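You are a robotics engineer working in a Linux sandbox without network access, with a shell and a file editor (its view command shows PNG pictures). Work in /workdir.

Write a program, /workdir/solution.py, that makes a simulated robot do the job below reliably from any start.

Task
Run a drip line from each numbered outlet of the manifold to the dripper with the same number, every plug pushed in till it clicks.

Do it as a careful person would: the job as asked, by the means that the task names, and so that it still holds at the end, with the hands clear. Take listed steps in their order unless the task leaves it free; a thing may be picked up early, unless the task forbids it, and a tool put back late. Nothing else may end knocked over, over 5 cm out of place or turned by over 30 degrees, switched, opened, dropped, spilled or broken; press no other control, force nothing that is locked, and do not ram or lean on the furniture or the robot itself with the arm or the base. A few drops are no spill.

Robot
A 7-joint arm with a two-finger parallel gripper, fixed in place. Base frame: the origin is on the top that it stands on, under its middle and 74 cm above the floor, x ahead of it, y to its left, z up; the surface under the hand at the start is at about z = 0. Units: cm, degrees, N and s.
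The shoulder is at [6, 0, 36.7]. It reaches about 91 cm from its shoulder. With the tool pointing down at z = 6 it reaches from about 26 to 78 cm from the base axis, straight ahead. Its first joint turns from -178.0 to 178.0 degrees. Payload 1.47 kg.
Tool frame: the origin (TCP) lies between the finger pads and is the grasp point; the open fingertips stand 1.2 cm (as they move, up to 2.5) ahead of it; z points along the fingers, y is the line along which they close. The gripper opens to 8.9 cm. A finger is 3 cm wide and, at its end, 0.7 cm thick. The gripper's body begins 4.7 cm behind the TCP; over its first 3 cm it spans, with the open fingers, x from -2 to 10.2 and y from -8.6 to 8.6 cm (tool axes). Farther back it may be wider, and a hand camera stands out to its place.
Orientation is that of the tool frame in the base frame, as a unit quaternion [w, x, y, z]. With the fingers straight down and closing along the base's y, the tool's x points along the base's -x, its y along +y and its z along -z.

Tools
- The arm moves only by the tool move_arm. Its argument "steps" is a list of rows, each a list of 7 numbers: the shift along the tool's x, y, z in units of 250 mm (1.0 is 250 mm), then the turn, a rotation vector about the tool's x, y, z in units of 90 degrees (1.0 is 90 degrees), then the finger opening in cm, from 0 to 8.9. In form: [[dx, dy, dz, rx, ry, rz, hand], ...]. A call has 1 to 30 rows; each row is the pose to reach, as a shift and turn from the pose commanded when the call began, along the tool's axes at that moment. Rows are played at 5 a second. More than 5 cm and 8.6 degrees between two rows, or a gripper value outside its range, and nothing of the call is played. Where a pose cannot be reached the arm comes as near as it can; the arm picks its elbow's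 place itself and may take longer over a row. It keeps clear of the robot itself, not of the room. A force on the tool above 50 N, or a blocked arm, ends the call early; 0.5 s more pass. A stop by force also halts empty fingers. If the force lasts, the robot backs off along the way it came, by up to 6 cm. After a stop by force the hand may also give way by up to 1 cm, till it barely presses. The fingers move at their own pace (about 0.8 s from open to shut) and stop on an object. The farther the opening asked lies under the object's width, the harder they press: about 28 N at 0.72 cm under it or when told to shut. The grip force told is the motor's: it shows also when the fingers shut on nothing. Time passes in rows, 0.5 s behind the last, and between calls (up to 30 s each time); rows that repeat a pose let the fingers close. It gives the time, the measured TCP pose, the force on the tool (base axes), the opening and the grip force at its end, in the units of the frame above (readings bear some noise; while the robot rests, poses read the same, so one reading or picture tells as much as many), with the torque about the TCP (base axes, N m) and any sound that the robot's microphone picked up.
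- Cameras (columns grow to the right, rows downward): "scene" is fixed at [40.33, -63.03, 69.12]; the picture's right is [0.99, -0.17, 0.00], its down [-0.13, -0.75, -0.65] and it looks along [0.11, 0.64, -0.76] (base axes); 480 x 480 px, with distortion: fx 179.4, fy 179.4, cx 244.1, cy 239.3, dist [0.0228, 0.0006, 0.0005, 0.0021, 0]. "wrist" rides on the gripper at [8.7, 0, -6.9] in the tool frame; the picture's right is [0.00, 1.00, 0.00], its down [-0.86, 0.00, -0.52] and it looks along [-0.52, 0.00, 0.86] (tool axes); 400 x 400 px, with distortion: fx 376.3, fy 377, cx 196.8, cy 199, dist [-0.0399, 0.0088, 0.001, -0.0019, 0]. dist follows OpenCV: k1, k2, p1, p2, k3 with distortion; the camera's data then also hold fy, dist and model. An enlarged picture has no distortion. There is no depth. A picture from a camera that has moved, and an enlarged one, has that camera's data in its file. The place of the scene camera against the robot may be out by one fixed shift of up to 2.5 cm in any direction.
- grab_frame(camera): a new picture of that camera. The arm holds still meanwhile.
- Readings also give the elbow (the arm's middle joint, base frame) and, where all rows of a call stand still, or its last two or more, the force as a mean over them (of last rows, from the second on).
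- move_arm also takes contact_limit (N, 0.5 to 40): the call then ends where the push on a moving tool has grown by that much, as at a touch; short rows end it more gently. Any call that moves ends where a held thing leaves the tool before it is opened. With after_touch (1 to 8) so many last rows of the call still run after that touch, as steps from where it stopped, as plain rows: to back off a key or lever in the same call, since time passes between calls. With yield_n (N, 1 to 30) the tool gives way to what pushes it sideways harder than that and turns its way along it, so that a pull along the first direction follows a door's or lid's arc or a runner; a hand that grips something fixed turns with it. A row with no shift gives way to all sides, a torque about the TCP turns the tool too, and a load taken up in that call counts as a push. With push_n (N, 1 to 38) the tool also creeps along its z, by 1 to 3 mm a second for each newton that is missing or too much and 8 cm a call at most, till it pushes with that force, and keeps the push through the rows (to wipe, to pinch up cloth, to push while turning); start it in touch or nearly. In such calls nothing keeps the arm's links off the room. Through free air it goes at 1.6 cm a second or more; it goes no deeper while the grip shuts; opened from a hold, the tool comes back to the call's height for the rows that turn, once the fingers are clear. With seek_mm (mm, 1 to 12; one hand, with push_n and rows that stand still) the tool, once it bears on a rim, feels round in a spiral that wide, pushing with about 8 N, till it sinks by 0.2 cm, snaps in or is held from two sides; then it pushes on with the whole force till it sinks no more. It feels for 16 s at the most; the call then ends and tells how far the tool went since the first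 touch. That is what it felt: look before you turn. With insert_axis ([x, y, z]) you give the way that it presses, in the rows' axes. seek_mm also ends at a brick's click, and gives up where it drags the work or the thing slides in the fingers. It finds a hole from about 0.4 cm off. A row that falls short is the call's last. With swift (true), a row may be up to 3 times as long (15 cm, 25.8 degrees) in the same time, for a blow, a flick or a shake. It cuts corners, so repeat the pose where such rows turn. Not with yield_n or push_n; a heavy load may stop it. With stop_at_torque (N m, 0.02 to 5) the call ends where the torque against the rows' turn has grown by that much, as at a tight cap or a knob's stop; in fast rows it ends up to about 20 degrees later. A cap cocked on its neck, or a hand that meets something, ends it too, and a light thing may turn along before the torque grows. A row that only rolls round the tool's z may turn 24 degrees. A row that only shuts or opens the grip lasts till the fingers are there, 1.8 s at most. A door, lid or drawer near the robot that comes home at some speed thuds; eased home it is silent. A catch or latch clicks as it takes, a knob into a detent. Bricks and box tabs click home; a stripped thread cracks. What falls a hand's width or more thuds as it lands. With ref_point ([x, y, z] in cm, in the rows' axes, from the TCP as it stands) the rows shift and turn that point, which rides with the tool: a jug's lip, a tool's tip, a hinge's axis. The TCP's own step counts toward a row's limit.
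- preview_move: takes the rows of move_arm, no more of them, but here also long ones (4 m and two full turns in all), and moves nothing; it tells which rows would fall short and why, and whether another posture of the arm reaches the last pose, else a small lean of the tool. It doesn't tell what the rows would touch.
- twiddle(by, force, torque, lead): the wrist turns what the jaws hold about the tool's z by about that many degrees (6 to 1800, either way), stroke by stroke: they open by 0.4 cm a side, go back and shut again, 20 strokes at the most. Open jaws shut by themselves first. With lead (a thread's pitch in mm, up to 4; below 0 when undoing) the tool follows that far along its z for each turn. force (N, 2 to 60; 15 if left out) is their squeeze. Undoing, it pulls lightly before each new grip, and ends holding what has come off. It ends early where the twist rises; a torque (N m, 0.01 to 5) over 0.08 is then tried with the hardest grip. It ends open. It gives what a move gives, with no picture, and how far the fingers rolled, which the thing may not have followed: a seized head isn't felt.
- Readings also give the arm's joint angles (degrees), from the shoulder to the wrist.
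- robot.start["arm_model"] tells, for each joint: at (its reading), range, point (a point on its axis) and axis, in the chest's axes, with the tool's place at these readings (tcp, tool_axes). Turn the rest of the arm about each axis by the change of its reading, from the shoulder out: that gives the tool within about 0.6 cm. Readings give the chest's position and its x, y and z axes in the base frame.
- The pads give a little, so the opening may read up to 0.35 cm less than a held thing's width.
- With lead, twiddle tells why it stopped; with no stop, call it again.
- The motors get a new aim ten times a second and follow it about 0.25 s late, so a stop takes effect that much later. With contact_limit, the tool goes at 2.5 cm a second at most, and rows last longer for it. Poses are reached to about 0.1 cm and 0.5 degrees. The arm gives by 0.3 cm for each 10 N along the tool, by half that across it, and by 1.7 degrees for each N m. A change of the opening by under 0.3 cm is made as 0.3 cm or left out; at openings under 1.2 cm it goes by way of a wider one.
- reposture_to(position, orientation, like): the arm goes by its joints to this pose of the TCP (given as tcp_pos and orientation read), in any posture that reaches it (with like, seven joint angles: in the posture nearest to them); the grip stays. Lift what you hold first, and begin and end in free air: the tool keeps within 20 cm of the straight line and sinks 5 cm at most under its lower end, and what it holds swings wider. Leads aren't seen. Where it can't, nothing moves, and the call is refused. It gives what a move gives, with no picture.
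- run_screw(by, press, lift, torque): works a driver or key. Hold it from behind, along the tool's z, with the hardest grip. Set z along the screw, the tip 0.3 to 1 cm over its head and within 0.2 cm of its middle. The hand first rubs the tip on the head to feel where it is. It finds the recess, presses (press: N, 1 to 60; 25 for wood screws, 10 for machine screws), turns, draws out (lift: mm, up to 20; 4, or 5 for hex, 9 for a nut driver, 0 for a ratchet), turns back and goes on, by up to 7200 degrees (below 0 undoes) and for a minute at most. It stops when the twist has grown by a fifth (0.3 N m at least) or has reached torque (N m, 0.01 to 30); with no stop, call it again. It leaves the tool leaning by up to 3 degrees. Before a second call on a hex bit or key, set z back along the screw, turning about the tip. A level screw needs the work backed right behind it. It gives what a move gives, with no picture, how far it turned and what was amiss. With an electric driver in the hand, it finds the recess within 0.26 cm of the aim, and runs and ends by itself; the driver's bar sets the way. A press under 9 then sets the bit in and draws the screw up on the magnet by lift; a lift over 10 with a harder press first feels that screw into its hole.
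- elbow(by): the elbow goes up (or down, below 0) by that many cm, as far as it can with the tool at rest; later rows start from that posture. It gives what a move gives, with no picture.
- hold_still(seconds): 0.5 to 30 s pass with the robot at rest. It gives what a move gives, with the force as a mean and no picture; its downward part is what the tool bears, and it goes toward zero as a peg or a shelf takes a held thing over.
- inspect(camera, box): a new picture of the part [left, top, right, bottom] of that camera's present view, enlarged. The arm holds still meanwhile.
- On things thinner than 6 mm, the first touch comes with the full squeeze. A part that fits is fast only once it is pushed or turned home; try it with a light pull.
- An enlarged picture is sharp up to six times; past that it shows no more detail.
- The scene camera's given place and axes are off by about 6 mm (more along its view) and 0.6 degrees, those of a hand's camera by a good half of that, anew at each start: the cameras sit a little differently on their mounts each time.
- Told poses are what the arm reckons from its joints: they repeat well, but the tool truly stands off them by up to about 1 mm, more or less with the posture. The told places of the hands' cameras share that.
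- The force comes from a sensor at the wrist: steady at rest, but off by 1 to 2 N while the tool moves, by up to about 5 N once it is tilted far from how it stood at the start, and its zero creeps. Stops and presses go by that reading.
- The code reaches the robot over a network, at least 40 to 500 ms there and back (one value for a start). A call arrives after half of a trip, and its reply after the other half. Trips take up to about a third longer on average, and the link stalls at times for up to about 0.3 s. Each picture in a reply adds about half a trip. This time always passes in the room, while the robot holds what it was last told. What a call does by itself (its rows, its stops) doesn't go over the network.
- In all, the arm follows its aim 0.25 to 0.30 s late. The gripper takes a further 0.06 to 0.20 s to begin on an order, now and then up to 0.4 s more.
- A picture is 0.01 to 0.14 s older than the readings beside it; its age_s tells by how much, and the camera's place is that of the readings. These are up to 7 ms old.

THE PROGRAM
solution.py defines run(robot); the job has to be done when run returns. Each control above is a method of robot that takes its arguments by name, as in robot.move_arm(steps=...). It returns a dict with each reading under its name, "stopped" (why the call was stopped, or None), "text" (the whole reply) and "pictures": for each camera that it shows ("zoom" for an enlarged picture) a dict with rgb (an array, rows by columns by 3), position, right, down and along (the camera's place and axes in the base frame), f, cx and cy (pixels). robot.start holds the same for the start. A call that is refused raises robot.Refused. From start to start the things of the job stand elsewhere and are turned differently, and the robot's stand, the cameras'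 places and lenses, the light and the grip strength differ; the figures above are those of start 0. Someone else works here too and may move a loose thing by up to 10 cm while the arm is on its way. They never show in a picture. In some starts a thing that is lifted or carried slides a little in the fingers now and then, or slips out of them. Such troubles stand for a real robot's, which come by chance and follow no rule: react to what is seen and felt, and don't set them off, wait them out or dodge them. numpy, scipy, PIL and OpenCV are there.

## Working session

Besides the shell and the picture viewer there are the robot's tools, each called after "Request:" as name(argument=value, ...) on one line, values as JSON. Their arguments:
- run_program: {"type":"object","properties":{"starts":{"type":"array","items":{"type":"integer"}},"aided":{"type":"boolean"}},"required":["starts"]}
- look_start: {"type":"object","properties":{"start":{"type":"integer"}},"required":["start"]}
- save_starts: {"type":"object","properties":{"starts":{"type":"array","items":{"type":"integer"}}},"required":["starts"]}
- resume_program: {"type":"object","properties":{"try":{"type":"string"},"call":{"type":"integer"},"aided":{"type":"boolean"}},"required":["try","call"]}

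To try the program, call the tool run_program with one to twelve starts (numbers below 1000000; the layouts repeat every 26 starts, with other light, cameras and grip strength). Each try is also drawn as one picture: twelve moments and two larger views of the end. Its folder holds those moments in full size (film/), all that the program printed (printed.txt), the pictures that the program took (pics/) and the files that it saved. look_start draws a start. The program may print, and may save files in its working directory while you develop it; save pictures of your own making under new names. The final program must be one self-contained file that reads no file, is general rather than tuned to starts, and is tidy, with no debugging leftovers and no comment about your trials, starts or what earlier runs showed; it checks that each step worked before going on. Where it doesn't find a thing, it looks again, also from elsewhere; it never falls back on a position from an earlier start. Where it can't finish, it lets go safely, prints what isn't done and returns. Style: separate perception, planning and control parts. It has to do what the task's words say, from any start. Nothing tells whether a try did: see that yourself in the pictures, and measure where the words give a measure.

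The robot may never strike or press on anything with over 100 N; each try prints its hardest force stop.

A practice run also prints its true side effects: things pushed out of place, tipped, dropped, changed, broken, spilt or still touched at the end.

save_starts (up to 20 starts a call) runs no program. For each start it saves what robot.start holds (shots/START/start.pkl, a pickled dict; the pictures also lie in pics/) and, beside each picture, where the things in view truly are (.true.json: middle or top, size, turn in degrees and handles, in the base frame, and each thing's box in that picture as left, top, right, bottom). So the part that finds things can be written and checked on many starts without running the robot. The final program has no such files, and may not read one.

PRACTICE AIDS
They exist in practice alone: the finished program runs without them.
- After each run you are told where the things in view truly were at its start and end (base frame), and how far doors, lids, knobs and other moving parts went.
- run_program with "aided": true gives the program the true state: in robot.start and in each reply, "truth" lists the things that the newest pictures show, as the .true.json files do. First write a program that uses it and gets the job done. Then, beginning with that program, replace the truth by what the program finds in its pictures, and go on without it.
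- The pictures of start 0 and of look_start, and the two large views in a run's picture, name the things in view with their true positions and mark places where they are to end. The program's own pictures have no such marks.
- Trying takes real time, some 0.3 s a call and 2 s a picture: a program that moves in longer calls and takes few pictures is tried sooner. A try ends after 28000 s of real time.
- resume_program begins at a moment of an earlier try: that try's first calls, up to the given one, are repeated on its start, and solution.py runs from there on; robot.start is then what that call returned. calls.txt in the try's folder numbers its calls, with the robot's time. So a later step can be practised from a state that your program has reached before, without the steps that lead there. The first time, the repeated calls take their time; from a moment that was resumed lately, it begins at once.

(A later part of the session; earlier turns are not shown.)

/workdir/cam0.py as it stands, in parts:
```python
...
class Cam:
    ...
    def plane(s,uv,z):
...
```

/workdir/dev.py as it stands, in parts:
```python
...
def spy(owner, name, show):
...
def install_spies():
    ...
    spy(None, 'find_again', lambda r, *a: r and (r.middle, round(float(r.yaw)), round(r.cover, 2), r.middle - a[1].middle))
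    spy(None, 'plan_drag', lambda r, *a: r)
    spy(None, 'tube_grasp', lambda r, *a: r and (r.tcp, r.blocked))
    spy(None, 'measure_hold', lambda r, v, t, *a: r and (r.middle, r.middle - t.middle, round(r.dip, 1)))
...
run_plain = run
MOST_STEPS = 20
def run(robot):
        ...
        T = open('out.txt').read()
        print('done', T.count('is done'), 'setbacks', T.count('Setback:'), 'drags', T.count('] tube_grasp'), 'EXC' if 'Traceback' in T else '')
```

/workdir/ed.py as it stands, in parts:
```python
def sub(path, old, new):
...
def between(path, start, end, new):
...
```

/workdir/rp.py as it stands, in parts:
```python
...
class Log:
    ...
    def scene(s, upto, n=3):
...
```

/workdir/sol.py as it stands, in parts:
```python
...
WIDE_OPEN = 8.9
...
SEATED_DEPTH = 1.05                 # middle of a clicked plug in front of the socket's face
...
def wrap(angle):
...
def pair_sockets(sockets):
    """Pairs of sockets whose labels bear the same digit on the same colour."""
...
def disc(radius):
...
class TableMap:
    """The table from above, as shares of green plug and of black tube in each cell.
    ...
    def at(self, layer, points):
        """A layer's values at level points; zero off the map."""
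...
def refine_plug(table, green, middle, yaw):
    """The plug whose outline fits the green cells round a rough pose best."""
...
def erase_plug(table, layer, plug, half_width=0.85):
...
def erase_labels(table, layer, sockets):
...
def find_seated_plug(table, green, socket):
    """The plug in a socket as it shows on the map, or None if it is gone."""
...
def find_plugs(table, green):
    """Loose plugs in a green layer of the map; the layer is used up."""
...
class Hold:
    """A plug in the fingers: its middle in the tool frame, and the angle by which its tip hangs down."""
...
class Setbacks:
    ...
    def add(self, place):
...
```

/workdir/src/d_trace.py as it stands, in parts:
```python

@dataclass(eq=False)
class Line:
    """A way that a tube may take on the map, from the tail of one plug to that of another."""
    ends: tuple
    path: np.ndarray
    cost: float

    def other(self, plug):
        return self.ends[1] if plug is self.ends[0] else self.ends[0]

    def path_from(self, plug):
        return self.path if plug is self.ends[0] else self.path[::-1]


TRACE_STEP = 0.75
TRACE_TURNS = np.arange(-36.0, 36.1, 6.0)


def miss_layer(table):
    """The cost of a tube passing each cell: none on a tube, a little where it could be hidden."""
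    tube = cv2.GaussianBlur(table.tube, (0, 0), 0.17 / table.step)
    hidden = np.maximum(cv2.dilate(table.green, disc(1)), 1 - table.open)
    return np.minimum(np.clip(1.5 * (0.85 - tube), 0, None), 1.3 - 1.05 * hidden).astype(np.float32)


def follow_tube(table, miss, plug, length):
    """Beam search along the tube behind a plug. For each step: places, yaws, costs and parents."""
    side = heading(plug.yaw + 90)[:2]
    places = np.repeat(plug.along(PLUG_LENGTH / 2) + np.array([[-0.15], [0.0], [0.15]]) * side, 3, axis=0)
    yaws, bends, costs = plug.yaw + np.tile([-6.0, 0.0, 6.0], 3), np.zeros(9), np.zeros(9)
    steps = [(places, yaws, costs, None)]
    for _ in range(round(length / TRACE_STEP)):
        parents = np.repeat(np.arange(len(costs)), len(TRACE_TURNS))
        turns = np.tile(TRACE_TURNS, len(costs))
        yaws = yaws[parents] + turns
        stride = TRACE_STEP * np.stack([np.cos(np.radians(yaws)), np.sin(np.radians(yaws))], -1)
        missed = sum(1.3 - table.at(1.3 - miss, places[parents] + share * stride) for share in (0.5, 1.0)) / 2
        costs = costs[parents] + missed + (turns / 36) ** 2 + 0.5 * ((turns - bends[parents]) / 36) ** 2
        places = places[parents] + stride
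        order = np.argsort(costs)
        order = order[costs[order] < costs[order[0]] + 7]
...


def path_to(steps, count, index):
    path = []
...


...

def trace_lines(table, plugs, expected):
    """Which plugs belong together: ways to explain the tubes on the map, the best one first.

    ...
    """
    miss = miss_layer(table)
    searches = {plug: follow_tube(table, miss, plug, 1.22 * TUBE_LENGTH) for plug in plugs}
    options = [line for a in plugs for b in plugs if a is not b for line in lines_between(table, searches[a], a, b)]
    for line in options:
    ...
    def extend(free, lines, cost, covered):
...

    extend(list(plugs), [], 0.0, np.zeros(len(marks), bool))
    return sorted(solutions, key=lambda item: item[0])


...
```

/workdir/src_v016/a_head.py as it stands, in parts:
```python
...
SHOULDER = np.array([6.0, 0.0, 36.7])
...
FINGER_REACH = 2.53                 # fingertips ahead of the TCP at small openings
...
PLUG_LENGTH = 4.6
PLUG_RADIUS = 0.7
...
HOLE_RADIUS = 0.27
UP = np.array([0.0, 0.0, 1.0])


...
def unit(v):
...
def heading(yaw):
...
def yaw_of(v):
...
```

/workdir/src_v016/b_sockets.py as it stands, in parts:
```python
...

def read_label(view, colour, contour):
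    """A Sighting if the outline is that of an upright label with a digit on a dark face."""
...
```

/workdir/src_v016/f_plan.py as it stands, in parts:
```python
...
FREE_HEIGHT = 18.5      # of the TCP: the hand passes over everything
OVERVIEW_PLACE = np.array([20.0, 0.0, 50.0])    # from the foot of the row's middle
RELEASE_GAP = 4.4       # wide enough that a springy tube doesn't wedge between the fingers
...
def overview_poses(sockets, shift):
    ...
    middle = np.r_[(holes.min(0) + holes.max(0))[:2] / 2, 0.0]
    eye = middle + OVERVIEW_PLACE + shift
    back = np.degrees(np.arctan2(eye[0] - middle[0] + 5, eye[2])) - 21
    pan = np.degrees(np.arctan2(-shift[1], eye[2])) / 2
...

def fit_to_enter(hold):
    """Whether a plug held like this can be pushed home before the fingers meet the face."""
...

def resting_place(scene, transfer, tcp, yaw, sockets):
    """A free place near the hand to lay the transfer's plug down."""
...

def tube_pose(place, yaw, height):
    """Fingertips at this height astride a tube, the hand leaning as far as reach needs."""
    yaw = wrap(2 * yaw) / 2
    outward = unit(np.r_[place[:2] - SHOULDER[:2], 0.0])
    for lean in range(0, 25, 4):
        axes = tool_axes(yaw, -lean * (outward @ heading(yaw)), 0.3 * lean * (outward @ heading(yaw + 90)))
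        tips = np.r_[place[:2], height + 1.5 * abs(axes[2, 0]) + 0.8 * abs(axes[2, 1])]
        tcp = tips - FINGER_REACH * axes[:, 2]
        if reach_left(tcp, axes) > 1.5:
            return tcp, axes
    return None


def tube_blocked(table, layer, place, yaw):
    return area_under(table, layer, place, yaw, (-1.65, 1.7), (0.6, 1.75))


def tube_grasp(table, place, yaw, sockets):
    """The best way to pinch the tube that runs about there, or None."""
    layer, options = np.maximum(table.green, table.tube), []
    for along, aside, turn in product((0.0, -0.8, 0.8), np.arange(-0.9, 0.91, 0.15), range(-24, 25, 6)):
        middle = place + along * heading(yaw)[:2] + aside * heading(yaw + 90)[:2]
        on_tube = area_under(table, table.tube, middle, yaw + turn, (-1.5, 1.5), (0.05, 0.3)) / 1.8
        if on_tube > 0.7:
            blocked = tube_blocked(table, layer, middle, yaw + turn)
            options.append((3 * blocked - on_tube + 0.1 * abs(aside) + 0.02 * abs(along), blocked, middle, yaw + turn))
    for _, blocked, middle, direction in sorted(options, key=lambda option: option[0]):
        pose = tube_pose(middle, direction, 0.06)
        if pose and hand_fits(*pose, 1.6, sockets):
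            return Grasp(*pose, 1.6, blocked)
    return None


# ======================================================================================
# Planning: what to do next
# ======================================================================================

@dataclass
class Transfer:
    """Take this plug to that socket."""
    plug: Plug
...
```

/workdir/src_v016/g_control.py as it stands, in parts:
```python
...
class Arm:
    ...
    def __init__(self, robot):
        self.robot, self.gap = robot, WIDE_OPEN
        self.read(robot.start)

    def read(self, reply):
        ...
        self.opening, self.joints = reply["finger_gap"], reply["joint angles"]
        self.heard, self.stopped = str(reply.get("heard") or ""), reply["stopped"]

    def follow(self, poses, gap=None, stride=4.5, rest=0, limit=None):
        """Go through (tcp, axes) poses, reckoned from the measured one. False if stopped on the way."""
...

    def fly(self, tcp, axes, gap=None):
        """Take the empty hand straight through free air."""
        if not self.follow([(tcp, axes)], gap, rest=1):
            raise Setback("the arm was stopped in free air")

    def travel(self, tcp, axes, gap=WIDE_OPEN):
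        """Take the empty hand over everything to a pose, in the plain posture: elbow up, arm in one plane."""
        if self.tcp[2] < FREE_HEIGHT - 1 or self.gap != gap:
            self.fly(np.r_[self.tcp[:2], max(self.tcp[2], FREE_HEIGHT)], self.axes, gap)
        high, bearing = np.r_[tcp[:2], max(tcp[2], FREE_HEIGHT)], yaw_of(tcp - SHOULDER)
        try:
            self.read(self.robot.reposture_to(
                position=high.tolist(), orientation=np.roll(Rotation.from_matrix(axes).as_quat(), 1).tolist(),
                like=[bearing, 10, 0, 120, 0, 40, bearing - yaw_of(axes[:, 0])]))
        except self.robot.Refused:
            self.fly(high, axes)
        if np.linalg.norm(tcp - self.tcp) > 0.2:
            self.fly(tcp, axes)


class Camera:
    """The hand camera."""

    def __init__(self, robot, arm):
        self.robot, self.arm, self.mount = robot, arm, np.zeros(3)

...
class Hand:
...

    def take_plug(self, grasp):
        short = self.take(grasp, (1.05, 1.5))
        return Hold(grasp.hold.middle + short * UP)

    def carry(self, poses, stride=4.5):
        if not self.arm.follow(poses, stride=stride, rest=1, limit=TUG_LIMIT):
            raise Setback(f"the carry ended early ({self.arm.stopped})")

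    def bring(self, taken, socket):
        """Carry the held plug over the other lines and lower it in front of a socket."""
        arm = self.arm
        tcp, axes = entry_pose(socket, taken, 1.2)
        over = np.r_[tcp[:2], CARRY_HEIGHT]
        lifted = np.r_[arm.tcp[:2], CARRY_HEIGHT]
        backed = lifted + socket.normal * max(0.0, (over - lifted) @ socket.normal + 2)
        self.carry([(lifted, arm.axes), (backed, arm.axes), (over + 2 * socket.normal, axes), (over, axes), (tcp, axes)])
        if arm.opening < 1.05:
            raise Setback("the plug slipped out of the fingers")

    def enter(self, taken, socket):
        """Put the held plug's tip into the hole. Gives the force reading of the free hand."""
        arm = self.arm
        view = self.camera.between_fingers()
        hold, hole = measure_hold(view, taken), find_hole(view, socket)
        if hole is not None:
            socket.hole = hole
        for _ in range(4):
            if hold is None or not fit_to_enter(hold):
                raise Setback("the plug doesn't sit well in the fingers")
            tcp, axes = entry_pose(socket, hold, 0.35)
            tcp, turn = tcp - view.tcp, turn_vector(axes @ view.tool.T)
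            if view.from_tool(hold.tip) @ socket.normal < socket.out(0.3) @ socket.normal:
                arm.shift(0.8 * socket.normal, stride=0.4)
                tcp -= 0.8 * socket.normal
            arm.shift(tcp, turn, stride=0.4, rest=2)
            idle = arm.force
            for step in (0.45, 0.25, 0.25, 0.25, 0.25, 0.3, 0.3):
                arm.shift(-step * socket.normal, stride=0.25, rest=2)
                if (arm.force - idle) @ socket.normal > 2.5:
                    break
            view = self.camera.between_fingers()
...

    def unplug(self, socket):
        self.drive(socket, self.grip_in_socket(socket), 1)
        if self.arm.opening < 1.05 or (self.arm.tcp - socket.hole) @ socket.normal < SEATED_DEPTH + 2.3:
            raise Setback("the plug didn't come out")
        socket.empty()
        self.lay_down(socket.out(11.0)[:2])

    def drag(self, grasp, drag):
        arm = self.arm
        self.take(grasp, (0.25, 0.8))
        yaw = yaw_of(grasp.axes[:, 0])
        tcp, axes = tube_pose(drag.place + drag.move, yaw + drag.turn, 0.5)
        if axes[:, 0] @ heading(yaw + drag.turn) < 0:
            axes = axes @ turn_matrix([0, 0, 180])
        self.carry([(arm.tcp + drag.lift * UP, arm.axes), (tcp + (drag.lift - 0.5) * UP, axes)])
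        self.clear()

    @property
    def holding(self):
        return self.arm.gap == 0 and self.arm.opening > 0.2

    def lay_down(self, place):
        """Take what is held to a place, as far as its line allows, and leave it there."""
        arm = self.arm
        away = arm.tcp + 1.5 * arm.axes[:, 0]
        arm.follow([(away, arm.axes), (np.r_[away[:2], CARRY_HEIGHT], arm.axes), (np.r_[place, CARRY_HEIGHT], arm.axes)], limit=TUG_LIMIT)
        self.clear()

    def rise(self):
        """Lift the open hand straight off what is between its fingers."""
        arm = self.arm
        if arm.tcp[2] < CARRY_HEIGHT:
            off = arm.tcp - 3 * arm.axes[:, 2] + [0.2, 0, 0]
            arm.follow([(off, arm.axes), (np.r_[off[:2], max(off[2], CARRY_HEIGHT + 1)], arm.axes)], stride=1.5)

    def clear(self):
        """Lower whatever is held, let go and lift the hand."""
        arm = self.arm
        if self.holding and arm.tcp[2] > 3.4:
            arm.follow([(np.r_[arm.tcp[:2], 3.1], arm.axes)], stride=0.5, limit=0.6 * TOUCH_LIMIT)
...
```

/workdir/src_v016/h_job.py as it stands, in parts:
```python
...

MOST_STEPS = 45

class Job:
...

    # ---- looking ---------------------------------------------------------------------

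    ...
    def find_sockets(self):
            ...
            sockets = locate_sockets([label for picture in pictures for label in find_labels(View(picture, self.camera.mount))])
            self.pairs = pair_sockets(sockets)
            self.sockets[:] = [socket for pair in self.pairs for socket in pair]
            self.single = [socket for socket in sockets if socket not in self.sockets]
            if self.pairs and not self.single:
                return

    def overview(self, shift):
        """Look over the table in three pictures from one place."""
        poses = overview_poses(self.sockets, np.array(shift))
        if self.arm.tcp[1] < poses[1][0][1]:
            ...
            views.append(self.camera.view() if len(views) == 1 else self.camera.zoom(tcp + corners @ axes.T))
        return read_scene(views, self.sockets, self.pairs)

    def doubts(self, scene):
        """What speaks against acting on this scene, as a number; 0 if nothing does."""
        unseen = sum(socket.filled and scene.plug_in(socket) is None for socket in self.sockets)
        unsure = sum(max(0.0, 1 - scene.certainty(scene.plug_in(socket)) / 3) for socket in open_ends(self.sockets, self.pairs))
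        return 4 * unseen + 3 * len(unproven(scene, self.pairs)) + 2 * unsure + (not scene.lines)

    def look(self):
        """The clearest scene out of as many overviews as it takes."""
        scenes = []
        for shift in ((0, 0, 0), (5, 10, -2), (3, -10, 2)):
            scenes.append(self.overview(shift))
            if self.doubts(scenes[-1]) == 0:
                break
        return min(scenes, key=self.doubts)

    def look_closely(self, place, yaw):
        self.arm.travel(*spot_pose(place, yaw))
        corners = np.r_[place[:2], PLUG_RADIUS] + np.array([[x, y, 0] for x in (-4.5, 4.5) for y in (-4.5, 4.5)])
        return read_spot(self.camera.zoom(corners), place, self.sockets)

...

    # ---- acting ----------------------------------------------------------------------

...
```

```bash
cd /workdir && python3 - <<'EOF'
import pickle, numpy as np
from sol import wrap
R=[r for r in pickle.load(open('t2.pkl','rb')) if r[3] is not None]
seen=set()
for r in R:
    pick=(r[6][1]+2*r[4])<(r[7][1]+2*r[5])
    if pick!=r[3] or not pick:
        key=(r[0],tuple((r[2]/2).round()),pick,r[3])
        if key in seen: continue
        seen.add(key)
        print('BAD' if pick!=r[3] else 'fix',r[0][2:],r[1],r[2].round(),'mis %.2f %.2f'%r[4:6],np.round(r[6],1),np.round(r[7],1),'truth',wrap(r[8]-90),'seen %.0f'%r[9])
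EOF
```

```text
fix 5_start14 148 [ 41. -25.] mis 0.69 0.30 [ 4.3  9.4 11.3] [0.7 0.9 2. ] truth -48.0 seen 133
fix 5_start14 305 [ 40. -17.] mis 0.76 0.46 [2.1 3.1 5.8] [0.  0.  0.2] truth 16.0 seen -162
BAD 5_start14 467 [ 41. -34.] mis 0.91 0.88 [1.5 2.2 2.4] [1. 2. 3.] truth 52.0 seen 63
fix 5_start4 488 [45. 17.] mis 0.42 0.19 [1.6 2.2 2.7] [0.1 0.1 0.2] truth 33.0 seen -146
fix 5_start4 500 [45. 17.] mis 0.38 0.14 [1.6 1.9 2.3] [0.1 0.2 0.5] truth 33.0 seen -147
BAD 5_start4 631 [47.  7.] mis 0.38 0.53 [1.6 2.6 3.7] [3.5 5.7 6. ] truth 20.0 seen 133
BAD 5_start4 945 [46.  7.] mis 0.73 0.71 [3.5 5.9 6. ] [1.8 2.6 3.5] truth 20.0 seen -54
fix 6_start0 59 [ 40. -21.] mis 0.31 0.27 [0.5 1.4 3.1] [0.  0.1 0.2] truth -27.0 seen 160
fix 6_start0 283 [39. -9.] mis 0.61 0.51 [0.9 1.9 3.5] [0.1 0.2 0.3] truth 30.0 seen -156
fix 6_start1 253 [ 40. -27.] mis 0.41 0.40 [0.7 1.7 3. ] [0.3 0.8 1. ] truth 27.0 seen -148
fix 6_start14 398 [ 32. -27.] mis 1.88 1.82 [1.3 4.2 5.6] [2.4 3.2 3.6] truth 63.0 seen -138
fix 6_start14 398 [ 37. -17.] mis 0.41 0.42 [0.3 0.9 1.9] [0.3 0.8 1.5] truth 75.0 seen -115
fix 6_start14 404 [ 37. -17.] mis 0.71 0.61 [0.5 1.1 2.1] [0.4 0.8 1.5] truth 75.0 seen -113
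BAD 6_start14 410 [ 37. -16.] mis 0.31 0.42 [0.2 1.4 2.4] [3.5 4.2 4.7] truth 75.0 seen -103
BAD 6_start14 434 [ 37. -17.] mis 0.42 0.41 [0.3 1.  2. ] [0.3 1.1 1.6] truth 75.0 seen -115
BAD 6_start14 482 [ 40. -13.] mis 0.26 0.54 [1.6 2.6 3.5] [4.2 5.6 6.4] truth -79.0 seen 81
BAD 6_start14 488 [ 37. -17.] mis 1.68 1.63 [0.3 0.5 0.7] [5.1 7.  8.4] truth 74.0 seen -92
fix 6_start4 308 [39. 31.] mis 0.44 0.20 [ 4.9  8.9 10.5] [0.2 0.3 0.5] truth -39.0 seen 142
fix 6_start4 443 [49. 24.] mis 0.42 0.11 [2.3 2.8 3.3] [0.  0.1 0.3] truth -42.0 seen 138
fix 6_start5 149 [41. 24.] mis 0.53 0.22 [ 4.4  9.5 13.4] [0.7 0.8 0.9] truth 38.0 seen -152
fix 6_start5 155 [38. 27.] mis 0.44 0.24 [0.6 1.6 3.2] [0.8 0.8 1. ] truth -23.0 seen 153
fix 6_start5 185 [41. 24.] mis 0.54 0.38 [4.2 8.5 9.1] [0.4 0.6 0.6] truth 41.0 seen -144
```

```bash
cd /workdir && python3 - <<'EOF'
from ed import *
# ---------------- sockets
between('b_sockets.py', "@dataclass(eq=False)\nclass Socket:", "def read_label", '''@dataclass(eq=False)
class Socket:
    colour: str
    digit: np.ndarray
    hole: np.ndarray
    normal: np.ndarray      # out of the face
    filled: bool = False
    clicked: bool = False
    proven: bool = False    # its line was clearly seen to lead to its partner
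    pushes: int = 0         # on the plug that is in it

    def out(self, distance):
        return self.hole + distance * self.normal

    def empty(self):
        self.filled, self.clicked, self.proven, self.pushes = False, False, False, 0


''')
# ---------------- tracing
between('d_trace.py', "def miss_layer", "def follow_tube", '''def miss_layer(table, edge=np.inf):
    """The cost of a tube passing each cell: none on a tube, a little where it could be hidden.

    It could be under a plug, on a dark ground, or hanging over the table's edge beyond this x.
    """
    tube = cv2.GaussianBlur(table.tube, (0, 0), 0.17 / table.step)
    hidden = np.maximum(cv2.dilate(table.green, disc(1)), 1 - table.open)
    hidden[table.low[0] + np.arange(len(hidden)) * table.step > edge] = 1
    return np.minimum(np.clip(1.5 * (0.85 - tube), 0, None), 1.3 - 1.05 * hidden).astype(np.float32)


''')
sub('d_trace.py', "def path_to(steps, count, index):", '''def find_loose_plugs(table, green, miss):
    """The plugs in a green layer, each the way round that fits best and has a tube at its tail."""
    found, plugs = find_plugs(table, green.copy()), []
    for plug in found:
        own = green.copy()
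        for other in found:
            if other is not plug:
                erase_plug(table, own, other, PLUG_RADIUS)
        both = (plug, refine_plug(table, own, plug.along(0.5), plug.yaw + 180))
        plugs.append(min(both, key=lambda way: follow_tube(table, miss, way, 7.5)[-1][2].min() + 2 * way.misfit))
    return plugs


def path_to(steps, count, index):''')
sub('d_trace.py', """def trace_lines(table, plugs, expected):""", """def trace_lines(table, searches, expected):""")
sub('d_trace.py', """    miss = miss_layer(table)
    searches = {plug: follow_tube(table, miss, plug, 1.22 * TUBE_LENGTH) for plug in plugs}
""", """    plugs = list(searches)
""")
sub('d_trace.py', "    extend(list(plugs), [], 0.0,", "    extend(plugs, [], 0.0,")
between('d_trace.py', "@dataclass\nclass Scene:", None, '''@dataclass
class Scene:
    """What lies on the table: all plugs, and the ways to join them by lines, the best one first."""
    table: TableMap
    plugs: list
    readings: list
    stubs: dict             # for each plug, the first stretch of its tube

    @property
    def lines(self):
        return self.readings[0][1]

    @property
    def strays(self):
        """Loose plugs whose tube couldn't be followed to its other end."""
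        return [plug for plug in self.plugs if plug.socket is None and self.line_of(plug) is None]

    @property
    def loose_lines(self):
        """For each line that isn't seen to stick in a socket, the plugs that belong to it."""
        traced = [line.ends for line in self.lines if all(end.socket is None for end in line.ends)]
        return traced + [(plug,) for plug in self.strays]

    def plug_in(self, socket):
        return next((plug for plug in self.plugs if plug.socket is socket), None)

    def line_of(self, plug, lines=None):
        return next((line for line in (self.lines if lines is None else lines) if plug in line.ends), None)

    def mate(self, plug, lines=None):
        """The plug at the other end of this one's line, or None."""
        line = self.line_of(plug, lines)
        return line and line.other(plug)

    def certainty(self, plug):
        """How much worse the best reading is that gives this plug another mate."""
        best = self.mate(plug)
        rivals = (cost - self.readings[0][0] for cost, lines in self.readings if self.mate(plug, lines) is not best)
        return next(rivals, np.inf) if best else 0.0

    def path(self, plug):
        """The tube behind a plug, as far as it was followed."""
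        line = self.line_of(plug)
        return line.path_from(plug) if line else self.stubs[plug]

    def bend(self, plug):
        """1 if the line curves to the left from this plug's tail, -1 if to the right, else 0."""
        if self.line_of(plug):
            turn = np.sum(wrap(np.diff([yaw_of(step) for step in np.diff(self.path(plug), axis=0)])))
            return int(np.sign(turn)) if 40 < abs(turn) < 270 else 0
        offsets = [other.middle - plug.middle for other in self.strays if other is not plug]
        return int(np.sign(min(offsets, key=np.linalg.norm) @ heading(plug.yaw + 90)[:2])) if offsets else 0


def read_scene(views, sockets, pairs):
    """Map the strip of table in front of the sockets, find the plugs and follow the lines."""
    holes = np.array([socket.hole for socket in sockets])
    face = np.median(holes[:, 0])
    low, high = [face - 6, holes[:, 1].min() - STRIP_BEYOND], [face + STRIP_DEPTH + 12, holes[:, 1].max() + STRIP_BEYOND]
    table = TableMap(views, low, high, 0.125)
    erase_labels(table, table.green, sockets)
    green, miss = table.green.copy(), miss_layer(table, face + STRIP_DEPTH + 1)
    seated = list(filter(None, (find_seated_plug(table, green, socket) for socket in sockets if socket.filled)))
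    for plug in seated:
        erase_plug(table, green, plug, 1.0)
    green[round((STRIP_DEPTH + 7) / table.step):] = 0
    loose = sorted(find_loose_plugs(table, green, miss), key=lambda plug: plug.misfit - plug.cover)
    plugs = (seated + loose)[:len(sockets) + 2]
    searches = {plug: follow_tube(table, miss, plug, 1.22 * TUBE_LENGTH) for plug in plugs}
    stubs = {plug: path_to(steps, 18, np.argmin(steps[18][2])) for plug, steps in searches.items()}
    joined = [set(pair) for pair in pairs if all(socket.filled for socket in pair)]
    return Scene(table, plugs, trace_lines(table, searches, joined), stubs)


def read_spot(view, place, sockets):
    """A fine map of the table round a place."""
    table = TableMap([view], place[:2] - 6.0, place[:2] + 6.0, 0.08)
    erase_labels(table, table.green, sockets)
    return table


def find_again(table, plug):
    """The loose plug on a fine map that is where this one was seen, or None."""
    near = [found for found in find_loose_plugs(table, table.green, miss_layer(table))
            if np.linalg.norm(found.middle - plug.middle) < 2.5 and abs(wrap(found.yaw - plug.yaw)) < 35]
    return min(near, key=lambda found: np.linalg.norm(found.middle - plug.middle), default=None)
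''')
sub('a_head.py', "UP = np.array([0.0, 0.0, 1.0])\n", """STRIP_DEPTH = 35.0                  # of the table in front of the sockets
STRIP_BEYOND = 27.0                 # of the table past the ends of their row
UP = np.array([0.0, 0.0, 1.0])
LEFT = np.array([0.0, 1.0, 0.0])
""")
# ---------------- planning
sub('f_plan.py', "OVERVIEW_PLACE =", "HANG_HEIGHT = 39.0      # of the TCP: a line that is held by one plug hangs clear of the others\nOVERVIEW_PLACE =")
sub('f_plan.py', "    eye = middle + OVERVIEW_PLACE + shift\n", "    eye = middle + OVERVIEW_PLACE + shift - 3 * np.sign(middle[1]) * LEFT\n")
sub('f_plan.py', "def fit_to_enter(hold):", '''def within_reach(tcp, axes):
    """This pose, moved along the table toward the robot as far as reach needs."""
    while reach_left(tcp, axes) < 2.5 and abs(tcp[1]) > 1:
        tcp = tcp - np.sign(tcp[1]) * LEFT
    return tcp, axes


def hang_path(tcp, axes, place, yaw, face):
    """Poses that lift a line clear of the table, turn the hand to yaw and take it over a place."""
    return [within_reach(np.r_[tcp[:2], 25.0], axes),
            within_reach(np.array([max(tcp[0], face + 8), tcp[1], HANG_HEIGHT]), tool_axes(yaw)),
            within_reach(np.r_[place[:2], HANG_HEIGHT], tool_axes(yaw))]


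def fit_to_enter(hold):''')
between('f_plan.py', "def resting_place(", None, '''def tube_pose(place, yaw, height):
    """Fingertips at this height astride a tube, the hand leaning as far as reach needs; or None."""
    outward = unit(np.r_[place[:2] - SHOULDER[:2], 0.0])
    for lean in range(0, 25, 4):
        axes = tool_axes(yaw, -lean * (outward @ heading(yaw)), 0.3 * lean * (outward @ heading(yaw + 90)))
        tips = np.r_[place[:2], height + 1.5 * abs(axes[2, 0]) + 0.8 * abs(axes[2, 1])]
        tcp = tips - FINGER_REACH * axes[:, 2]
        if reach_left(tcp, axes) > 1.5:
            return tcp, axes
    return None


def tube_blocked(table, layer, place, yaw):
    return area_under(table, layer, place, yaw, (-1.65, 1.7), (0.6, 1.75))


def tube_grasp(table, place, yaw, sockets):
    """The best way to pinch the tube that runs about there, or None."""
    layer, options = np.maximum(table.green, table.tube), []
    for along, aside, turn in product((0.0, -0.8, 0.8), np.arange(-0.9, 0.91, 0.15), range(-24, 25, 6)):
        middle = place + along * heading(yaw)[:2] + aside * heading(yaw + 90)[:2]
        on_tube = area_under(table, table.tube, middle, yaw + turn, (-1.5, 1.5), (0.05, 0.3)) / 1.8
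        blocked = tube_blocked(table, layer, middle, yaw + turn)
        if on_tube > 0.7 and blocked < 0.3:
            options.append((3 * blocked - on_tube + 0.1 * abs(aside) + 0.02 * abs(along), blocked, middle, yaw + turn))
    for _, blocked, middle, direction in sorted(options, key=lambda option: option[0]):
        pose = tube_pose(middle, direction, 0.06)
        if pose and hand_fits(*pose, 1.6, sockets):
            return Grasp(*pose, 1.6, blocked)
    return None


@dataclass
class Pinch:
    """A place on a tube, this far behind the middle of its plug; yaw leads away from the plug."""
    place: np.ndarray
    yaw: float
    behind: float
    cost: float

    @property
    def backward(self):
        """Whether the hand has to stand the other way round."""
        return abs(self.yaw) > 110

    @property
    def hand_yaw(self):
        return wrap(self.yaw + 180 * self.backward)


def best_pinch(scene, plug, sockets, attempts):
    """Where to pinch the tube behind a plug, or None."""
    table, path, pinches = scene.table, scene.path(plug), []
    layer = np.maximum(table.green, table.tube)
    for index in range(3, min(24, len(path) - 2)):
        pinch = Pinch(path[index], yaw_of(path[index + 2] - path[index - 2]), PLUG_LENGTH / 2 + index * TRACE_STEP, 0.0)
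        pose = tube_pose(pinch.place, pinch.hand_yaw, 0.06)
        if pose and hand_fits(*pose, 1.6, sockets):
            blocked = tube_blocked(table, layer, pinch.place, pinch.yaw)
            pinch.cost = 30 * blocked + 0.4 * index + 5 * pinch.backward + 12 * attempts.near(pinch.place)
            pinches.append(pinch)
    return min(pinches, key=lambda pinch: pinch.cost, default=None)


# ======================================================================================
# Planning: what to do next
# ======================================================================================

ARC_DEPTH = 19.0        # a finished line lies within this distance of the sockets' faces
LANDINGS = ((5.0, 19.0), (14.0, 13.0), (9.0, 25.0))     # out and aside, to lower a line from to its socket


class Row:
    """The pairs of sockets in the order of work: from the far end of their row toward the robot.

    Each line is begun at the socket on the far side, so that its free end trails over bare table.
    """

    def __init__(self, pairs):
        holes = np.array([socket.hole for pair in pairs for socket in pair])
        self.face = float(np.median(holes[:, 0]))
        self.way = 1 if holes[:, 1].min() + holes[:, 1].max() < 0 else -1
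        self.pairs = sorted((sorted(pair, key=self.along) for pair in pairs), key=lambda pair: self.along(pair[1]))

    def along(self, socket):
        return self.way * socket.hole[1]

    def partner(self, socket):
        return next(b if a is socket else a for a, b in self.pairs if socket in (a, b))

    def pending(self):
        return [(a, b) for a, b in self.pairs if not (a.filled or b.filled)]

    def begun(self):
        """Sockets that hold a plug while their partners are empty."""
        return [socket for pair in self.pairs for socket in pair if socket.filled and not self.partner(socket).filled]

    def unproven(self):
        """Filled pairs that aren't yet known to be joined by one line."""
        return [(a, b) for a, b in self.pairs if a.filled and b.filled and not (a.proven or b.proven)]

    def buries(self, pair, points):
        """Whether the line between this pair, or one before it, will lie over any of these points."""
        return bool(np.any((points[:, 0] < self.face + ARC_DEPTH) & (self.way * points[:, 1] < self.along(pair[1]) + 3.5)))


class Attempts:
    """What was tried since the last plug went in, so that other ways get their turn."""

    def __init__(self):
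        self.places, self.moves = [], 0

    def add(self, place):
        self.places.append(np.array(place[:2]))

    def near(self, place):
        return sum(np.linalg.norm(place[:2] - other) < 1.5 for other in self.places)


def joined(scene, a, b):
    """Whether the scene shows one line between these two sockets."""
    return scene.plug_in(b) is not None and scene.mate(scene.plug_in(a)) is scene.plug_in(b)


def misrouted(scene, row):
    """Unproven pairs where a line is clearly seen to lead elsewhere."""
    return [pair for pair in row.unproven()
            if all(scene.plug_in(socket) for socket in pair) and not joined(scene, *pair)
            and any(scene.certainty(scene.plug_in(socket)) > 2 for socket in pair)]


@dataclass
class Move:
    """Take a line by this plug, or by a pinch behind it, to a socket or else to a free place."""
    plug: Plug
    cost: float
    socket: Socket = None
    pinch: Pinch = None


def plug_cost(scene, plug, sockets, attempts):
    """How hard it is to take a plug where it lies."""
    grasp = plug_grasp(scene.table, plug, sockets)
    if grasp is None:
        return np.inf
    return 12 * min(grasp.blocked, 1.0) + attempts.near(plug.middle) * (25 if grasp.blocked > 0.1 else 13)


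def opening_moves(scene, row, sockets, attempts):
    """Moves toward beginning the next line, the best one first.

    Loose lines that the new one would bury are put aside, but for the one that is used.
    """
    pair, moves = row.pending()[0], []
    in_way = [ends for ends in scene.loose_lines
              if any(row.buries(pair, np.vstack([plug.along(-PLUG_LENGTH / 2), scene.path(plug)])) for plug in ends)]
    for ends in scene.loose_lines:
        buried = any(other is not ends for other in in_way)
        aside = (15 if ends in in_way else 35) + 5 * attempts.moves
        for plug in ends:
            order = 0.02 * row.way * plug.middle[1]
            taking = plug_cost(scene, plug, sockets, attempts) + order
            doubt = 20 * (len(ends) < 2) + 70 * (scene.bend(plug) != row.way)
            moves += [Move(plug, taking + 37 * buried + doubt, pair[0]), Move(plug, taking + aside)]
            pinch = best_pinch(scene, plug, sockets, attempts)
            if pinch:
                moves.append(Move(plug, 4 + pinch.cost + aside + order, pinch=pinch))
    return sorted((move for move in moves if np.isfinite(move.cost)), key=lambda move: move.cost)


def trailing_pose(socket, side, opening):
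    """Middle and yaw of the free plug of a line from this socket, with its legs this far apart."""
    yaw = yaw_of(socket.normal) - side * opening
    return (socket.out(20.0) + 3 * side * LEFT - 19 * heading(yaw))[:2], yaw


def free_end(scene, row, socket):
    """The loose plug on the line that sticks in this socket, or None."""
    mate = scene.mate(scene.plug_in(socket))
    if mate:
        return mate if mate.socket is None else None
    likely, _ = trailing_pose(socket, np.sign(row.partner(socket).hole[1] - socket.hole[1]), 50)
    near = [plug for plug in scene.strays if np.linalg.norm(plug.middle - likely) < 20]
    return min(near, key=lambda plug: np.linalg.norm(plug.middle - likely), default=None)


def closing_moves(scene, row, socket, sockets, attempts):
    """Moves toward finishing the line that sticks in this socket, the best one first."""
    plug = free_end(scene, row, socket)
    if plug is None:
        return []
    moves = [Move(plug, plug_cost(scene, plug, sockets, attempts), row.partner(socket))]
    pinch = best_pinch(scene, plug, sockets, attempts)
    if pinch and not pinch.backward:
        moves.append(Move(plug, 13 + pinch.cost + 8 * attempts.moves, pinch=pinch))
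    return sorted((move for move in moves if move.cost < 45), key=lambda move: move.cost)


# ======================================================================================
# Planning: where to put things down
# ======================================================================================

def parking_place(scene, row, move, yaw):
    """Where the hand lays a loose line, its legs along yaw, so that it is in nobody's way."""
    table, side = scene.table, scene.bend(move.plug)
    layer = clutter(table, move.plug, scene.path(move.plug))
    if scene.mate(move.plug):
        erase_plug(table, layer, scene.mate(move.plug), 1.0)
    layer = cv2.blur(np.maximum(layer * (layer > 0.5), 1 - table.open), (9, 9))
    behind = move.pinch.behind if move.pinch else 1.0
    shape = np.array([(along - behind) * heading(yaw)[:2] + across * heading(yaw + 90)[:2]
                      for along in np.arange(-4.0, 21.1) for across in np.arange(-10.0 if side <= 0 else -4.0, 10.1 if side >= 0 else 4.1)])
    first, last = row.along(row.pairs[0][0]), row.along(row.pairs[-1][1])
    places = [np.array([x, row.way * y]) for x in row.face + behind + np.arange(6, 25, 2) for y in np.arange(first, last + 25)]

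    def cost(place):
        points = place + shape
        outside = ((points[:, 0] < row.face + 1) | (points[:, 0] > row.face + STRIP_DEPTH)
                   | (row.way * points[:, 1] > last + STRIP_BEYOND - 1))
        buried = sum((30 if index == 0 else 2) * row.buries(pair, points) for index, pair in enumerate(row.pending()))
        stretched = max(0.0, 4 - reach_left(np.r_[place, 3.0], tool_axes(0)))
        return (1.5 * table.at(layer, points).sum() + 0.3 * outside.sum() + buried + 10 * stretched
                + 0.1 * abs(place[0] - behind - row.face - 9) + 0.02 * np.linalg.norm(place - move.plug.middle))

    return min(places, key=cost)


def trailing_place(scene, row, socket, move, sockets):
    """Place and yaw for a pinch that lay the free end of this socket's line in the open; or None."""
    table, side = scene.table, np.sign(row.partner(socket).hole[1] - socket.hole[1])
    layer, options = clutter(table, move.plug, scene.path(move.plug)[:32]), []
    for opening in range(25, 76, 5):
        middle, yaw = trailing_pose(socket, side, opening)
        place = middle + move.pinch.behind * heading(yaw)[:2]
        pose = tube_pose(place, yaw, 0.5)
        if pose and hand_fits(*pose, RELEASE_GAP, sockets) and plug_pose(middle, yaw, 1.0):
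            crowded = area_under(table, layer, middle, yaw, (-2.6, 3.2), (0.05, 2.9))
            landing = area_under(table, layer, place, yaw, (-1.8, 1.8), (0.05, 2.0))
            same = max(0.0, 3 - np.linalg.norm(middle - move.plug.middle))
            options.append((5 * crowded + 3 * landing + 2 * same + 0.05 * abs(opening - 60), place, yaw))
    return min(options, key=lambda option: option[0])[1:] if options else None


def resting_place(table, row, tcp, yaw):
    """A free place near the hand to lay a plug down."""
    layer = np.maximum(table.green, table.tube)
    places = [np.array([x, y]) for x in row.face + np.arange(11, 21, 1.5) for y in tcp[1] + np.arange(-9, 9.1, 1.5)]

    def cost(place):
        crowded = area_under(table, layer, place, yaw, (-3.6, 2.2), (0.05, 3.0))
        stretched = max(0.0, 3 - reach_left(np.r_[place, CARRY_HEIGHT], tool_axes(yaw)))
        return 3 * crowded + 10 * stretched + 0.3 * np.linalg.norm(place - tcp[:2])

    return min(places, key=cost)
''')
EOF
```

```text
(no output)
```

```bash
cd /workdir && python3 - <<'EOF'
from ed import *
sub('f_plan.py', """    pair, moves = row.pending()[0], []
    in_way = [ends for ends in scene.loose_lines
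""", """    pair, lines, moves = row.pending()[0], scene.loose_lines, []
    in_way = [ends for ends in lines
""")
sub('f_plan.py', """    for ends in scene.loose_lines:
        buried""", """    for ends in lines:
        buried""")
sub('g_control.py', "        self.robot, self.gap = robot, WIDE_OPEN\n", "        self.robot, self.gap = robot, WIDE_OPEN\n        self.popped = False     # a plug was heard to come loose\n")
sub('g_control.py', """        self.heard, self.stopped = str(reply.get("heard") or ""), reply["stopped"]
""", """        self.heard, self.stopped = str(reply.get("heard") or ""), reply["stopped"]
        self.popped |= "pop" in self.heard
""")
between('g_control.py', "    def fly(self, tcp, axes, gap=None):", "class Camera:", '''    def fly(self, tcp, axes, gap=None):
        """Go straight through free air."""
        if not self.follow([(tcp, axes)], gap, rest=1):
            raise Setback("the arm was stopped in free air")

    def swing(self, tcp, axes):
        """Go by the joints to a pose in free air, into the plain posture: elbow up, arm in one plane."""
        bearing = yaw_of(tcp - SHOULDER)
        try:
            self.read(self.robot.reposture_to(
                position=tcp.tolist(), orientation=np.roll(Rotation.from_matrix(axes).as_quat(), 1).tolist(),
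                like=[bearing, 10, 0, 120, 0, 40, bearing - yaw_of(axes[:, 0])]))
        except self.robot.Refused:
            self.fly(tcp, axes)

    def travel(self, tcp, axes, gap=WIDE_OPEN):
        """Take the empty hand over everything to a pose."""
        if self.tcp[2] < FREE_HEIGHT - 1 or self.gap != gap:
            self.fly(np.r_[self.tcp[:2], max(self.tcp[2], FREE_HEIGHT)], self.axes, gap)
        self.swing(np.r_[tcp[:2], max(tcp[2], FREE_HEIGHT)], axes)
        if np.linalg.norm(tcp - self.tcp) > 0.2:
            self.fly(tcp, axes)


''')
between('g_control.py', "    def take_plug(self, grasp):", "    def enter(self", '''    def take_plug(self, grasp):
        return Hold(grasp.hold.middle + self.take(grasp, (1.05, 1.5)) * UP)

    def take_tube(self, grasp):
        self.take(grasp, (0.25, 0.8))

    @property
    def holding(self):
        return self.arm.gap == 0 and self.arm.opening > 0.2

    def carry(self, poses, stride=4.5, limit=TUG_LIMIT):
        opening = self.arm.opening
        if not self.arm.follow(poses, stride=stride, rest=1, limit=limit):
            raise Setback(f"the carry ended early ({self.arm.stopped})")
        if self.arm.opening < 0.75 * opening:
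            raise Setback("the line slipped out of the fingers")

    def hang(self, place, yaw):
        """Lift the held line clear of the table and take it over a place."""
        arm = self.arm
        poses = hang_path(arm.tcp, arm.axes, place, yaw, np.median([socket.hole[0] for socket in self.sockets]))
        self.carry(poses)
        if abs(arm.joints[2]) > 45:
            arm.swing(*poses[-1])
            self.carry(poses[-1:] * 5)

    def lay_out(self, taken, socket, side, landing):
        """Lower a loose line toward a socket from one side, so that its free end is left lying there."""
        tcp, axes = entry_pose(socket, taken, 1.2)
        self.hang(tcp + landing[0] * socket.normal + landing[1] * side * LEFT, 0.0)
        self.carry([(np.r_[(tcp + 2.5 * socket.normal + 3 * side * LEFT)[:2], CARRY_HEIGHT + 3], axes)], stride=1.5, limit=None)

    def park(self, place, yaw, hand_yaw, side):
        """Lay a loose line down at a place, its legs along yaw."""
        self.hang(place + (3 * heading(yaw) + 3 * side * heading(yaw + 90))[:2], hand_yaw)
        self.carry([(np.r_[place, CARRY_HEIGHT], tool_axes(hand_yaw))], stride=1.5, limit=None)
        self.clear()

    def drag(self, place, yaw):
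        """Take the pinched tube over the other lines to a place."""
        arm = self.arm
        tcp, axes = tube_pose(place, yaw, 0.5)
        self.carry([(arm.tcp + 7 * UP, arm.axes), (tcp + 6.5 * UP, axes)])
        self.clear()

    def bring(self, taken, socket):
        """Carry the held plug over the other lines and lower it in front of a socket."""
        arm = self.arm
        tcp, axes = entry_pose(socket, taken, 1.2)
        over = np.r_[tcp[:2], CARRY_HEIGHT]
        lifted = np.r_[arm.tcp[:2], CARRY_HEIGHT]
        backed = lifted + socket.normal * max(0.0, (over - lifted) @ socket.normal + 2)
        self.carry([(lifted, arm.axes), (backed, arm.axes), (over + 2 * socket.normal, axes), (over, axes), (tcp, axes)])

''')
between('g_control.py', "    def unplug(self, socket):", None, '''    def unplug(self, socket):
        """Pull a plug out of its socket and keep it in the fingers."""
        arm, popped = self.arm, self.arm.popped
        self.drive(socket, self.grip_in_socket(socket), 1)
        arm.popped = popped
        if arm.opening < 1.05 or (arm.tcp - socket.hole) @ socket.normal < SEATED_DEPTH + 2.3:
            socket.clicked = False
            raise Setback("the plug didn't come out")
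        socket.empty()
        self.carry([(arm.tcp + 1.5 * socket.normal, arm.axes)])
        return Hold(np.array([-1.1, 0.0, GRIP_DEPTH]))

    def lay_down(self, place):
        """Take what is held to a place, as far as its line allows, and leave it there."""
        arm = self.arm
        away = arm.tcp + 1.5 * arm.axes[:, 0]
        arm.follow([(away, arm.axes), (np.r_[away[:2], max(away[2], CARRY_HEIGHT)], arm.axes),
                    (np.r_[place, CARRY_HEIGHT], arm.axes)], limit=TUG_LIMIT)
        self.clear()

    def rise(self):
        """Lift the open hand straight off the table, and give slack to any line that catches on it."""
        arm, idle = self.arm, self.arm.force
        for _ in range(6):
            off = arm.tcp - 3 * arm.axes[:, 2] + [0.2, 0, 0]
            if off[2] > FREE_HEIGHT or arm.follow([(off, arm.axes), (np.r_[off[:2], FREE_HEIGHT], arm.axes)], limit=TUG_LIMIT):
                return
            pull = (arm.force - idle) * [1, 1, 0]
            arm.shift(2.5 * pull / max(np.linalg.norm(pull), 0.5), limit=TUG_LIMIT)

    def clear(self):
        """Lower whatever is held, let go and lift the hand."""
        arm = self.arm
        if self.holding and arm.tcp[2] > 3.4:
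            arm.follow([(np.r_[arm.tcp[:2], 3.1], arm.axes)], stride=0.5, limit=0.6 * TOUCH_LIMIT)
        if arm.gap == 0:
            arm.set_gap(RELEASE_GAP if hand_fits(arm.tcp, arm.axes, RELEASE_GAP, self.sockets) else SEAT_GAP)
        self.rise()
''')
between('h_job.py', "MOST_STEPS", "    # ---- looking", '''MOST_STEPS = 60


class Job:
    def __init__(self, robot):
        self.robot = robot
        self.arm = Arm(robot)
        self.camera = Camera(robot, self.arm)
        self.sockets, self.single = [], []
        self.hand = Hand(self.arm, self.camera, self.sockets)
        self.row = self.scene = None
        self.attempts = Attempts()
        self.restarts = 0       # of the line that is being run
        self.checked = False

''')
sub('h_job.py', """            self.pairs = pair_sockets(sockets)
            self.sockets[:] = [socket for pair in self.pairs for socket in pair]
            self.single = [socket for socket in sockets if socket not in self.sockets]
            if self.pairs and not self.single:
                return
""", """            pairs = pair_sockets(sockets)
            self.sockets[:] = [socket for pair in pairs for socket in pair]
            self.single = [socket for socket in sockets if socket not in self.sockets]
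            if pairs and not self.single:
                break
        if not pairs:
            raise Setback("no sockets with matching numbers were found")
        self.row = Row(pairs)
""")
sub('h_job.py', "read_scene(views, self.sockets, self.pairs)", "read_scene(views, self.sockets, self.row.pairs)")
between('h_job.py', "    def doubts(self, scene):", "    def look_closely", '''    def doubts(self, scene):
        """What speaks against acting on this scene, as a number; 0 if nothing does."""
        row = self.row
        unseen = sum(socket.filled and scene.plug_in(socket) is None for socket in self.sockets)
        unjoined = sum(not joined(scene, *pair) for pair in row.unproven())
        unsure = sum(max(0.0, 1 - scene.certainty(scene.plug_in(socket)) / 3) for socket in row.begun())
        idle = bool(row.pending() and not row.begun() and not scene.loose_lines)
        return 4 * unseen + 3 * unjoined + 2 * unsure + 20 * idle

    def look(self):
        """Keep the clearest scene out of as many overviews as it takes."""
        scenes = []
        for shift in ((0, 0, 0), (5, 10, -2), (3, -10, 2)):
            scenes.append(self.overview(shift))
            if self.doubts(scenes[-1]) == 0:
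                break
        self.scene = min(scenes, key=self.doubts)

''')
between('h_job.py', "    # ---- acting", None, '''    def find_grasp(self, move):
        """From a close look, how to take hold for a move; or None."""
        if move.pinch:
            pinch = move.pinch
            return tube_grasp(self.look_closely(pinch.place, pinch.hand_yaw), pinch.place, pinch.hand_yaw, self.sockets)
        table = self.look_closely(move.plug.middle, move.plug.yaw)
        plug = find_again(table, move.plug)
        if plug is None:
            raise Setback("the plug isn't where it was")
        return plug_grasp(table, plug, self.sockets)

    # ---- acting ----------------------------------------------------------------------

    def plug_in(self, taken, socket):
        """Take the held plug to a socket and push it home."""
        partner = self.row.partner(socket)
        if not partner.filled:
            self.hand.lay_out(taken, socket, self.row.way, LANDINGS[self.restarts % len(LANDINGS)])
        self.hand.bring(taken, socket)
        idle = self.hand.enter(taken, socket)
        self.attempts = Attempts()
        if partner.filled:
            socket.proven, self.restarts = self.scene.certainty(self.scene.plug_in(partner)) > 5, 0
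        self.hand.push_home(socket, idle)

    def put_aside(self, move):
        """Take the held line, whose other end is loose, to a free place."""
        hand_yaw = yaw = 0.0
        if move.pinch and move.pinch.backward:
            hand_yaw, yaw = 100 * np.sign(move.pinch.hand_yaw), -80 * np.sign(move.pinch.hand_yaw)
        self.hand.park(parking_place(self.scene, self.row, move, yaw), yaw, hand_yaw, self.scene.bend(move.plug))

    def put_down(self):
        """Let go of whatever is held, at a free place nearby, and lift the hand."""
        if self.hand.holding and self.arm.tcp[2] > 4:
            self.hand.lay_down(resting_place(self.scene.table, self.row, self.arm.tcp, yaw_of(self.arm.axes[:, 0])))
        else:
            self.hand.clear()

    def take_out(self, socket):
        """Unplug a line and put it where it can be begun afresh."""
        plug = self.scene.plug_in(socket)
        mate = self.scene.mate(plug)
        self.hand.unplug(socket)
        self.attempts, self.restarts = Attempts(), self.restarts + 1
        if plug is None or (mate and mate.socket):
            self.put_down()
        else:
            self.put_aside(Move(plug, 0.0))

    def finish_plug(self, socket):
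        """See to a plug that hasn't clicked: push it again or, after some tries, enter it anew."""
        if not self.holds_plug(socket):
            socket.empty()
        elif socket.pushes % 4 == 3:
            self.hand.push_home(socket, self.hand.enter(self.hand.unplug(socket), socket))
        else:
            self.hand.push_home(socket, self.hand.grip_in_socket(socket))

    def perform(self, move, anchor):
        """Make a move with a line that is loose, or sticks in the anchor. False if it can't be taken so."""
        self.attempts.add(move.place)
        goal = trailing_place(self.scene, self.row, anchor, move, self.sockets) if anchor and move.pinch else ()
        grasp = None if goal is None else self.find_grasp(move)
        if grasp is None:
            self.attempts.add(move.place)
            return False
        if move.socket:
            self.plug_in(self.hand.take_plug(grasp), move.socket)
            return True
        self.attempts.moves += 1
        (self.hand.take_tube if move.pinch else self.hand.take_plug)(grasp)
        if anchor:
            self.hand.drag(*goal)
        else:
            self.put_aside(move)
        return True

    def advance(self):
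        """Plug in one more end, or else make that possible."""
        anchor = next(iter(self.row.begun()), None)
        if anchor:
            moves = closing_moves(self.scene, self.row, anchor, self.sockets, self.attempts)
            if not moves:
                return self.take_out(anchor)
        else:
            moves = opening_moves(self.scene, self.row, self.sockets, self.attempts)
        if not (moves and self.perform(moves[0], anchor)):
            raise Setback("no line could be taken")

    def all_seated(self):
        """Whether the plugs that clicked are still in place. Marks those that aren't, or may not be."""
        gone = [socket for socket in self.sockets
                if socket.filled and self.scene.plug_in(socket) is None and not self.holds_plug(socket)]
        doubtful = [socket for socket in self.sockets if socket.filled and self.arm.popped and not gone]
        for socket in gone:
            socket.empty()
            self.row.partner(socket).proven = False
        for socket in doubtful:
            socket.clicked, socket.pushes = False, 1
        self.arm.popped = False
        return not gone and not doubtful

    def step(self):
        """Do the next thing. False once a look shows that nothing is left."""
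        for socket in self.sockets:
            if socket.filled and not socket.clicked:
                self.finish_plug(socket)
                return True
        self.look()
        if not self.all_seated():
            return True
        for a, b in self.row.unproven():
            b.proven = joined(self.scene, a, b) and self.scene.certainty(self.scene.plug_in(b)) > 6
        wrong = misrouted(self.scene, self.row)
        if wrong:
            self.take_out(wrong[0][1])
        elif all(socket.clicked for socket in self.sockets):
            return False
        else:
            self.advance()
        return True

    def run(self):
        for _ in range(MOST_STEPS):
            try:
                self.put_down()
                if self.row is None:
                    self.find_sockets()
                elif not self.step():
                    self.checked = True
                    return
            except (Setback, self.robot.Refused) as setback:
                print(f"Setback: {setback}.")
        self.put_down()

    def report(self):
        for a, b in self.row.pairs if self.row else []:
            print(f"The line with the {a.colour} number is", "done." if a.clicked and b.clicked else "NOT done.")
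        for socket in self.single:
            print(f"NOT done: no partner was found for the socket with the {socket.colour} number.")
        if not self.checked:
            print("NOT done: no last look showed all lines in place.")


def run(robot):
    job = Job(robot)
    job.run()
    job.report()
''')
sub('f_plan.py', """    pinch: Pinch = None

""", """    pinch: Pinch = None

    @property
    def place(self):
        return self.pinch.place if self.pinch else self.plug.middle

""")
s=open('dev.py').read()
s=s.replace("""    spy(None, 'plan_drag', lambda r, *a: r)
""","""    mv = lambda m: '%s %s %s %.0f' % ('in' if m.socket else 'pinch' if m.pinch else 'park', m.place.round(), round(m.plug.yaw), m.cost)
    spy(None, 'opening_moves', lambda r, *a: [mv(m) for m in r[:3]])
    spy(None, 'closing_moves', lambda r, sc, row, so, *a: ([mv(m) for m in r[:3]], r and (r[0].plug.middle - so.hole[:2]).round(1)))
    spy(None, 'parking_place', lambda r, *a: r)
    spy(None, 'trailing_place', lambda r, *a: r)
""").replace("MOST_STEPS = 20","MOST_STEPS = 26")
s=s.replace("'drags', T.count('] tube_grasp')","'pinches', T.count('] tube_grasp'), 'parks', T.count('] parking_place')")
open('dev.py','w').write(s)
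EOF
./build.sh dev && cat > t3.py <<'EOF'
from rp import *
import time
for d,i in (('016_start1',32),('016_start0',375),('016_start0',283),('016_start4',443),('016_start1',114)):
    L=Log(d); t=time.time(); sc=L.scene(i); row=Row(L.pairs); t1=time.time()
    b=row.begun()
    ms=closing_moves(sc,row,b[0],L.sockets,Attempts()) if b else opening_moves(sc,row,L.sockets,Attempts()); t2=time.time()
    print(d,i,len(sc.lines),len(sc.strays),[('in' if m.socket else 'pinch' if m.pinch else 'park',m.place.round().tolist(),sc.bend(m.plug),round(m.cost)) for m in ms[:4]])
    print(trailing_place(sc,row,b[0],[m for m in ms if m.pinch][0],L.sockets) if b else parking_place(sc,row,ms[0],0.0), 'times %.1f %.1f %.1f'%(t1-t,t2-t1,time.time()-t2))
EOF
python3 t3.py
```

```text
016_start1 32 4 2 [('park', [42.0, -45.0], 1, 14), ('park', [40.0, -27.0], 1, 14), ('park', [37.0, -23.0], -1, 15), ('park', [35.0, -43.0], 1, 17)]
[42.69 24.03] times 4.1 0.2 0.2
016_start0 375 4 2 [('park', [52.0, 8.0], 1, 15), ('park', [51.0, 14.0], -1, 16), ('pinch', [56.0, 9.0], 1, 20), ('pinch', [55.0, 15.0], -1, 20)]
[42.64 29.05] times 3.2 0.0 0.1
016_start0 283 4 2 [('park', [52.0, 8.0], 1, 15), ('park', [51.0, 14.0], -1, 15), ('park', [41.0, -15.0], 1, 17), ('pinch', [56.0, 9.0], 1, 20)]
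[42.64 29.05] times 3.4 0.1 0.1
016_start4 443 5 0 [('in', [49.0, 24.0], -1, 0), ('park', [49.0, 24.0], -1, 35), ('park', [46.0, 22.0], 1, 35), ('pinch', [52.0, 21.0], -1, 40)]
[ 42.57 -10.8 ] times 3.2 0.0 0.1
016_start1 114 4 2 [('pinch', [38.0, -36.0], -1, 15)]
(array([ 39.28, -31.16]), np.float64(-25.005154909331786)) times 3.8 0.0 0.0
```

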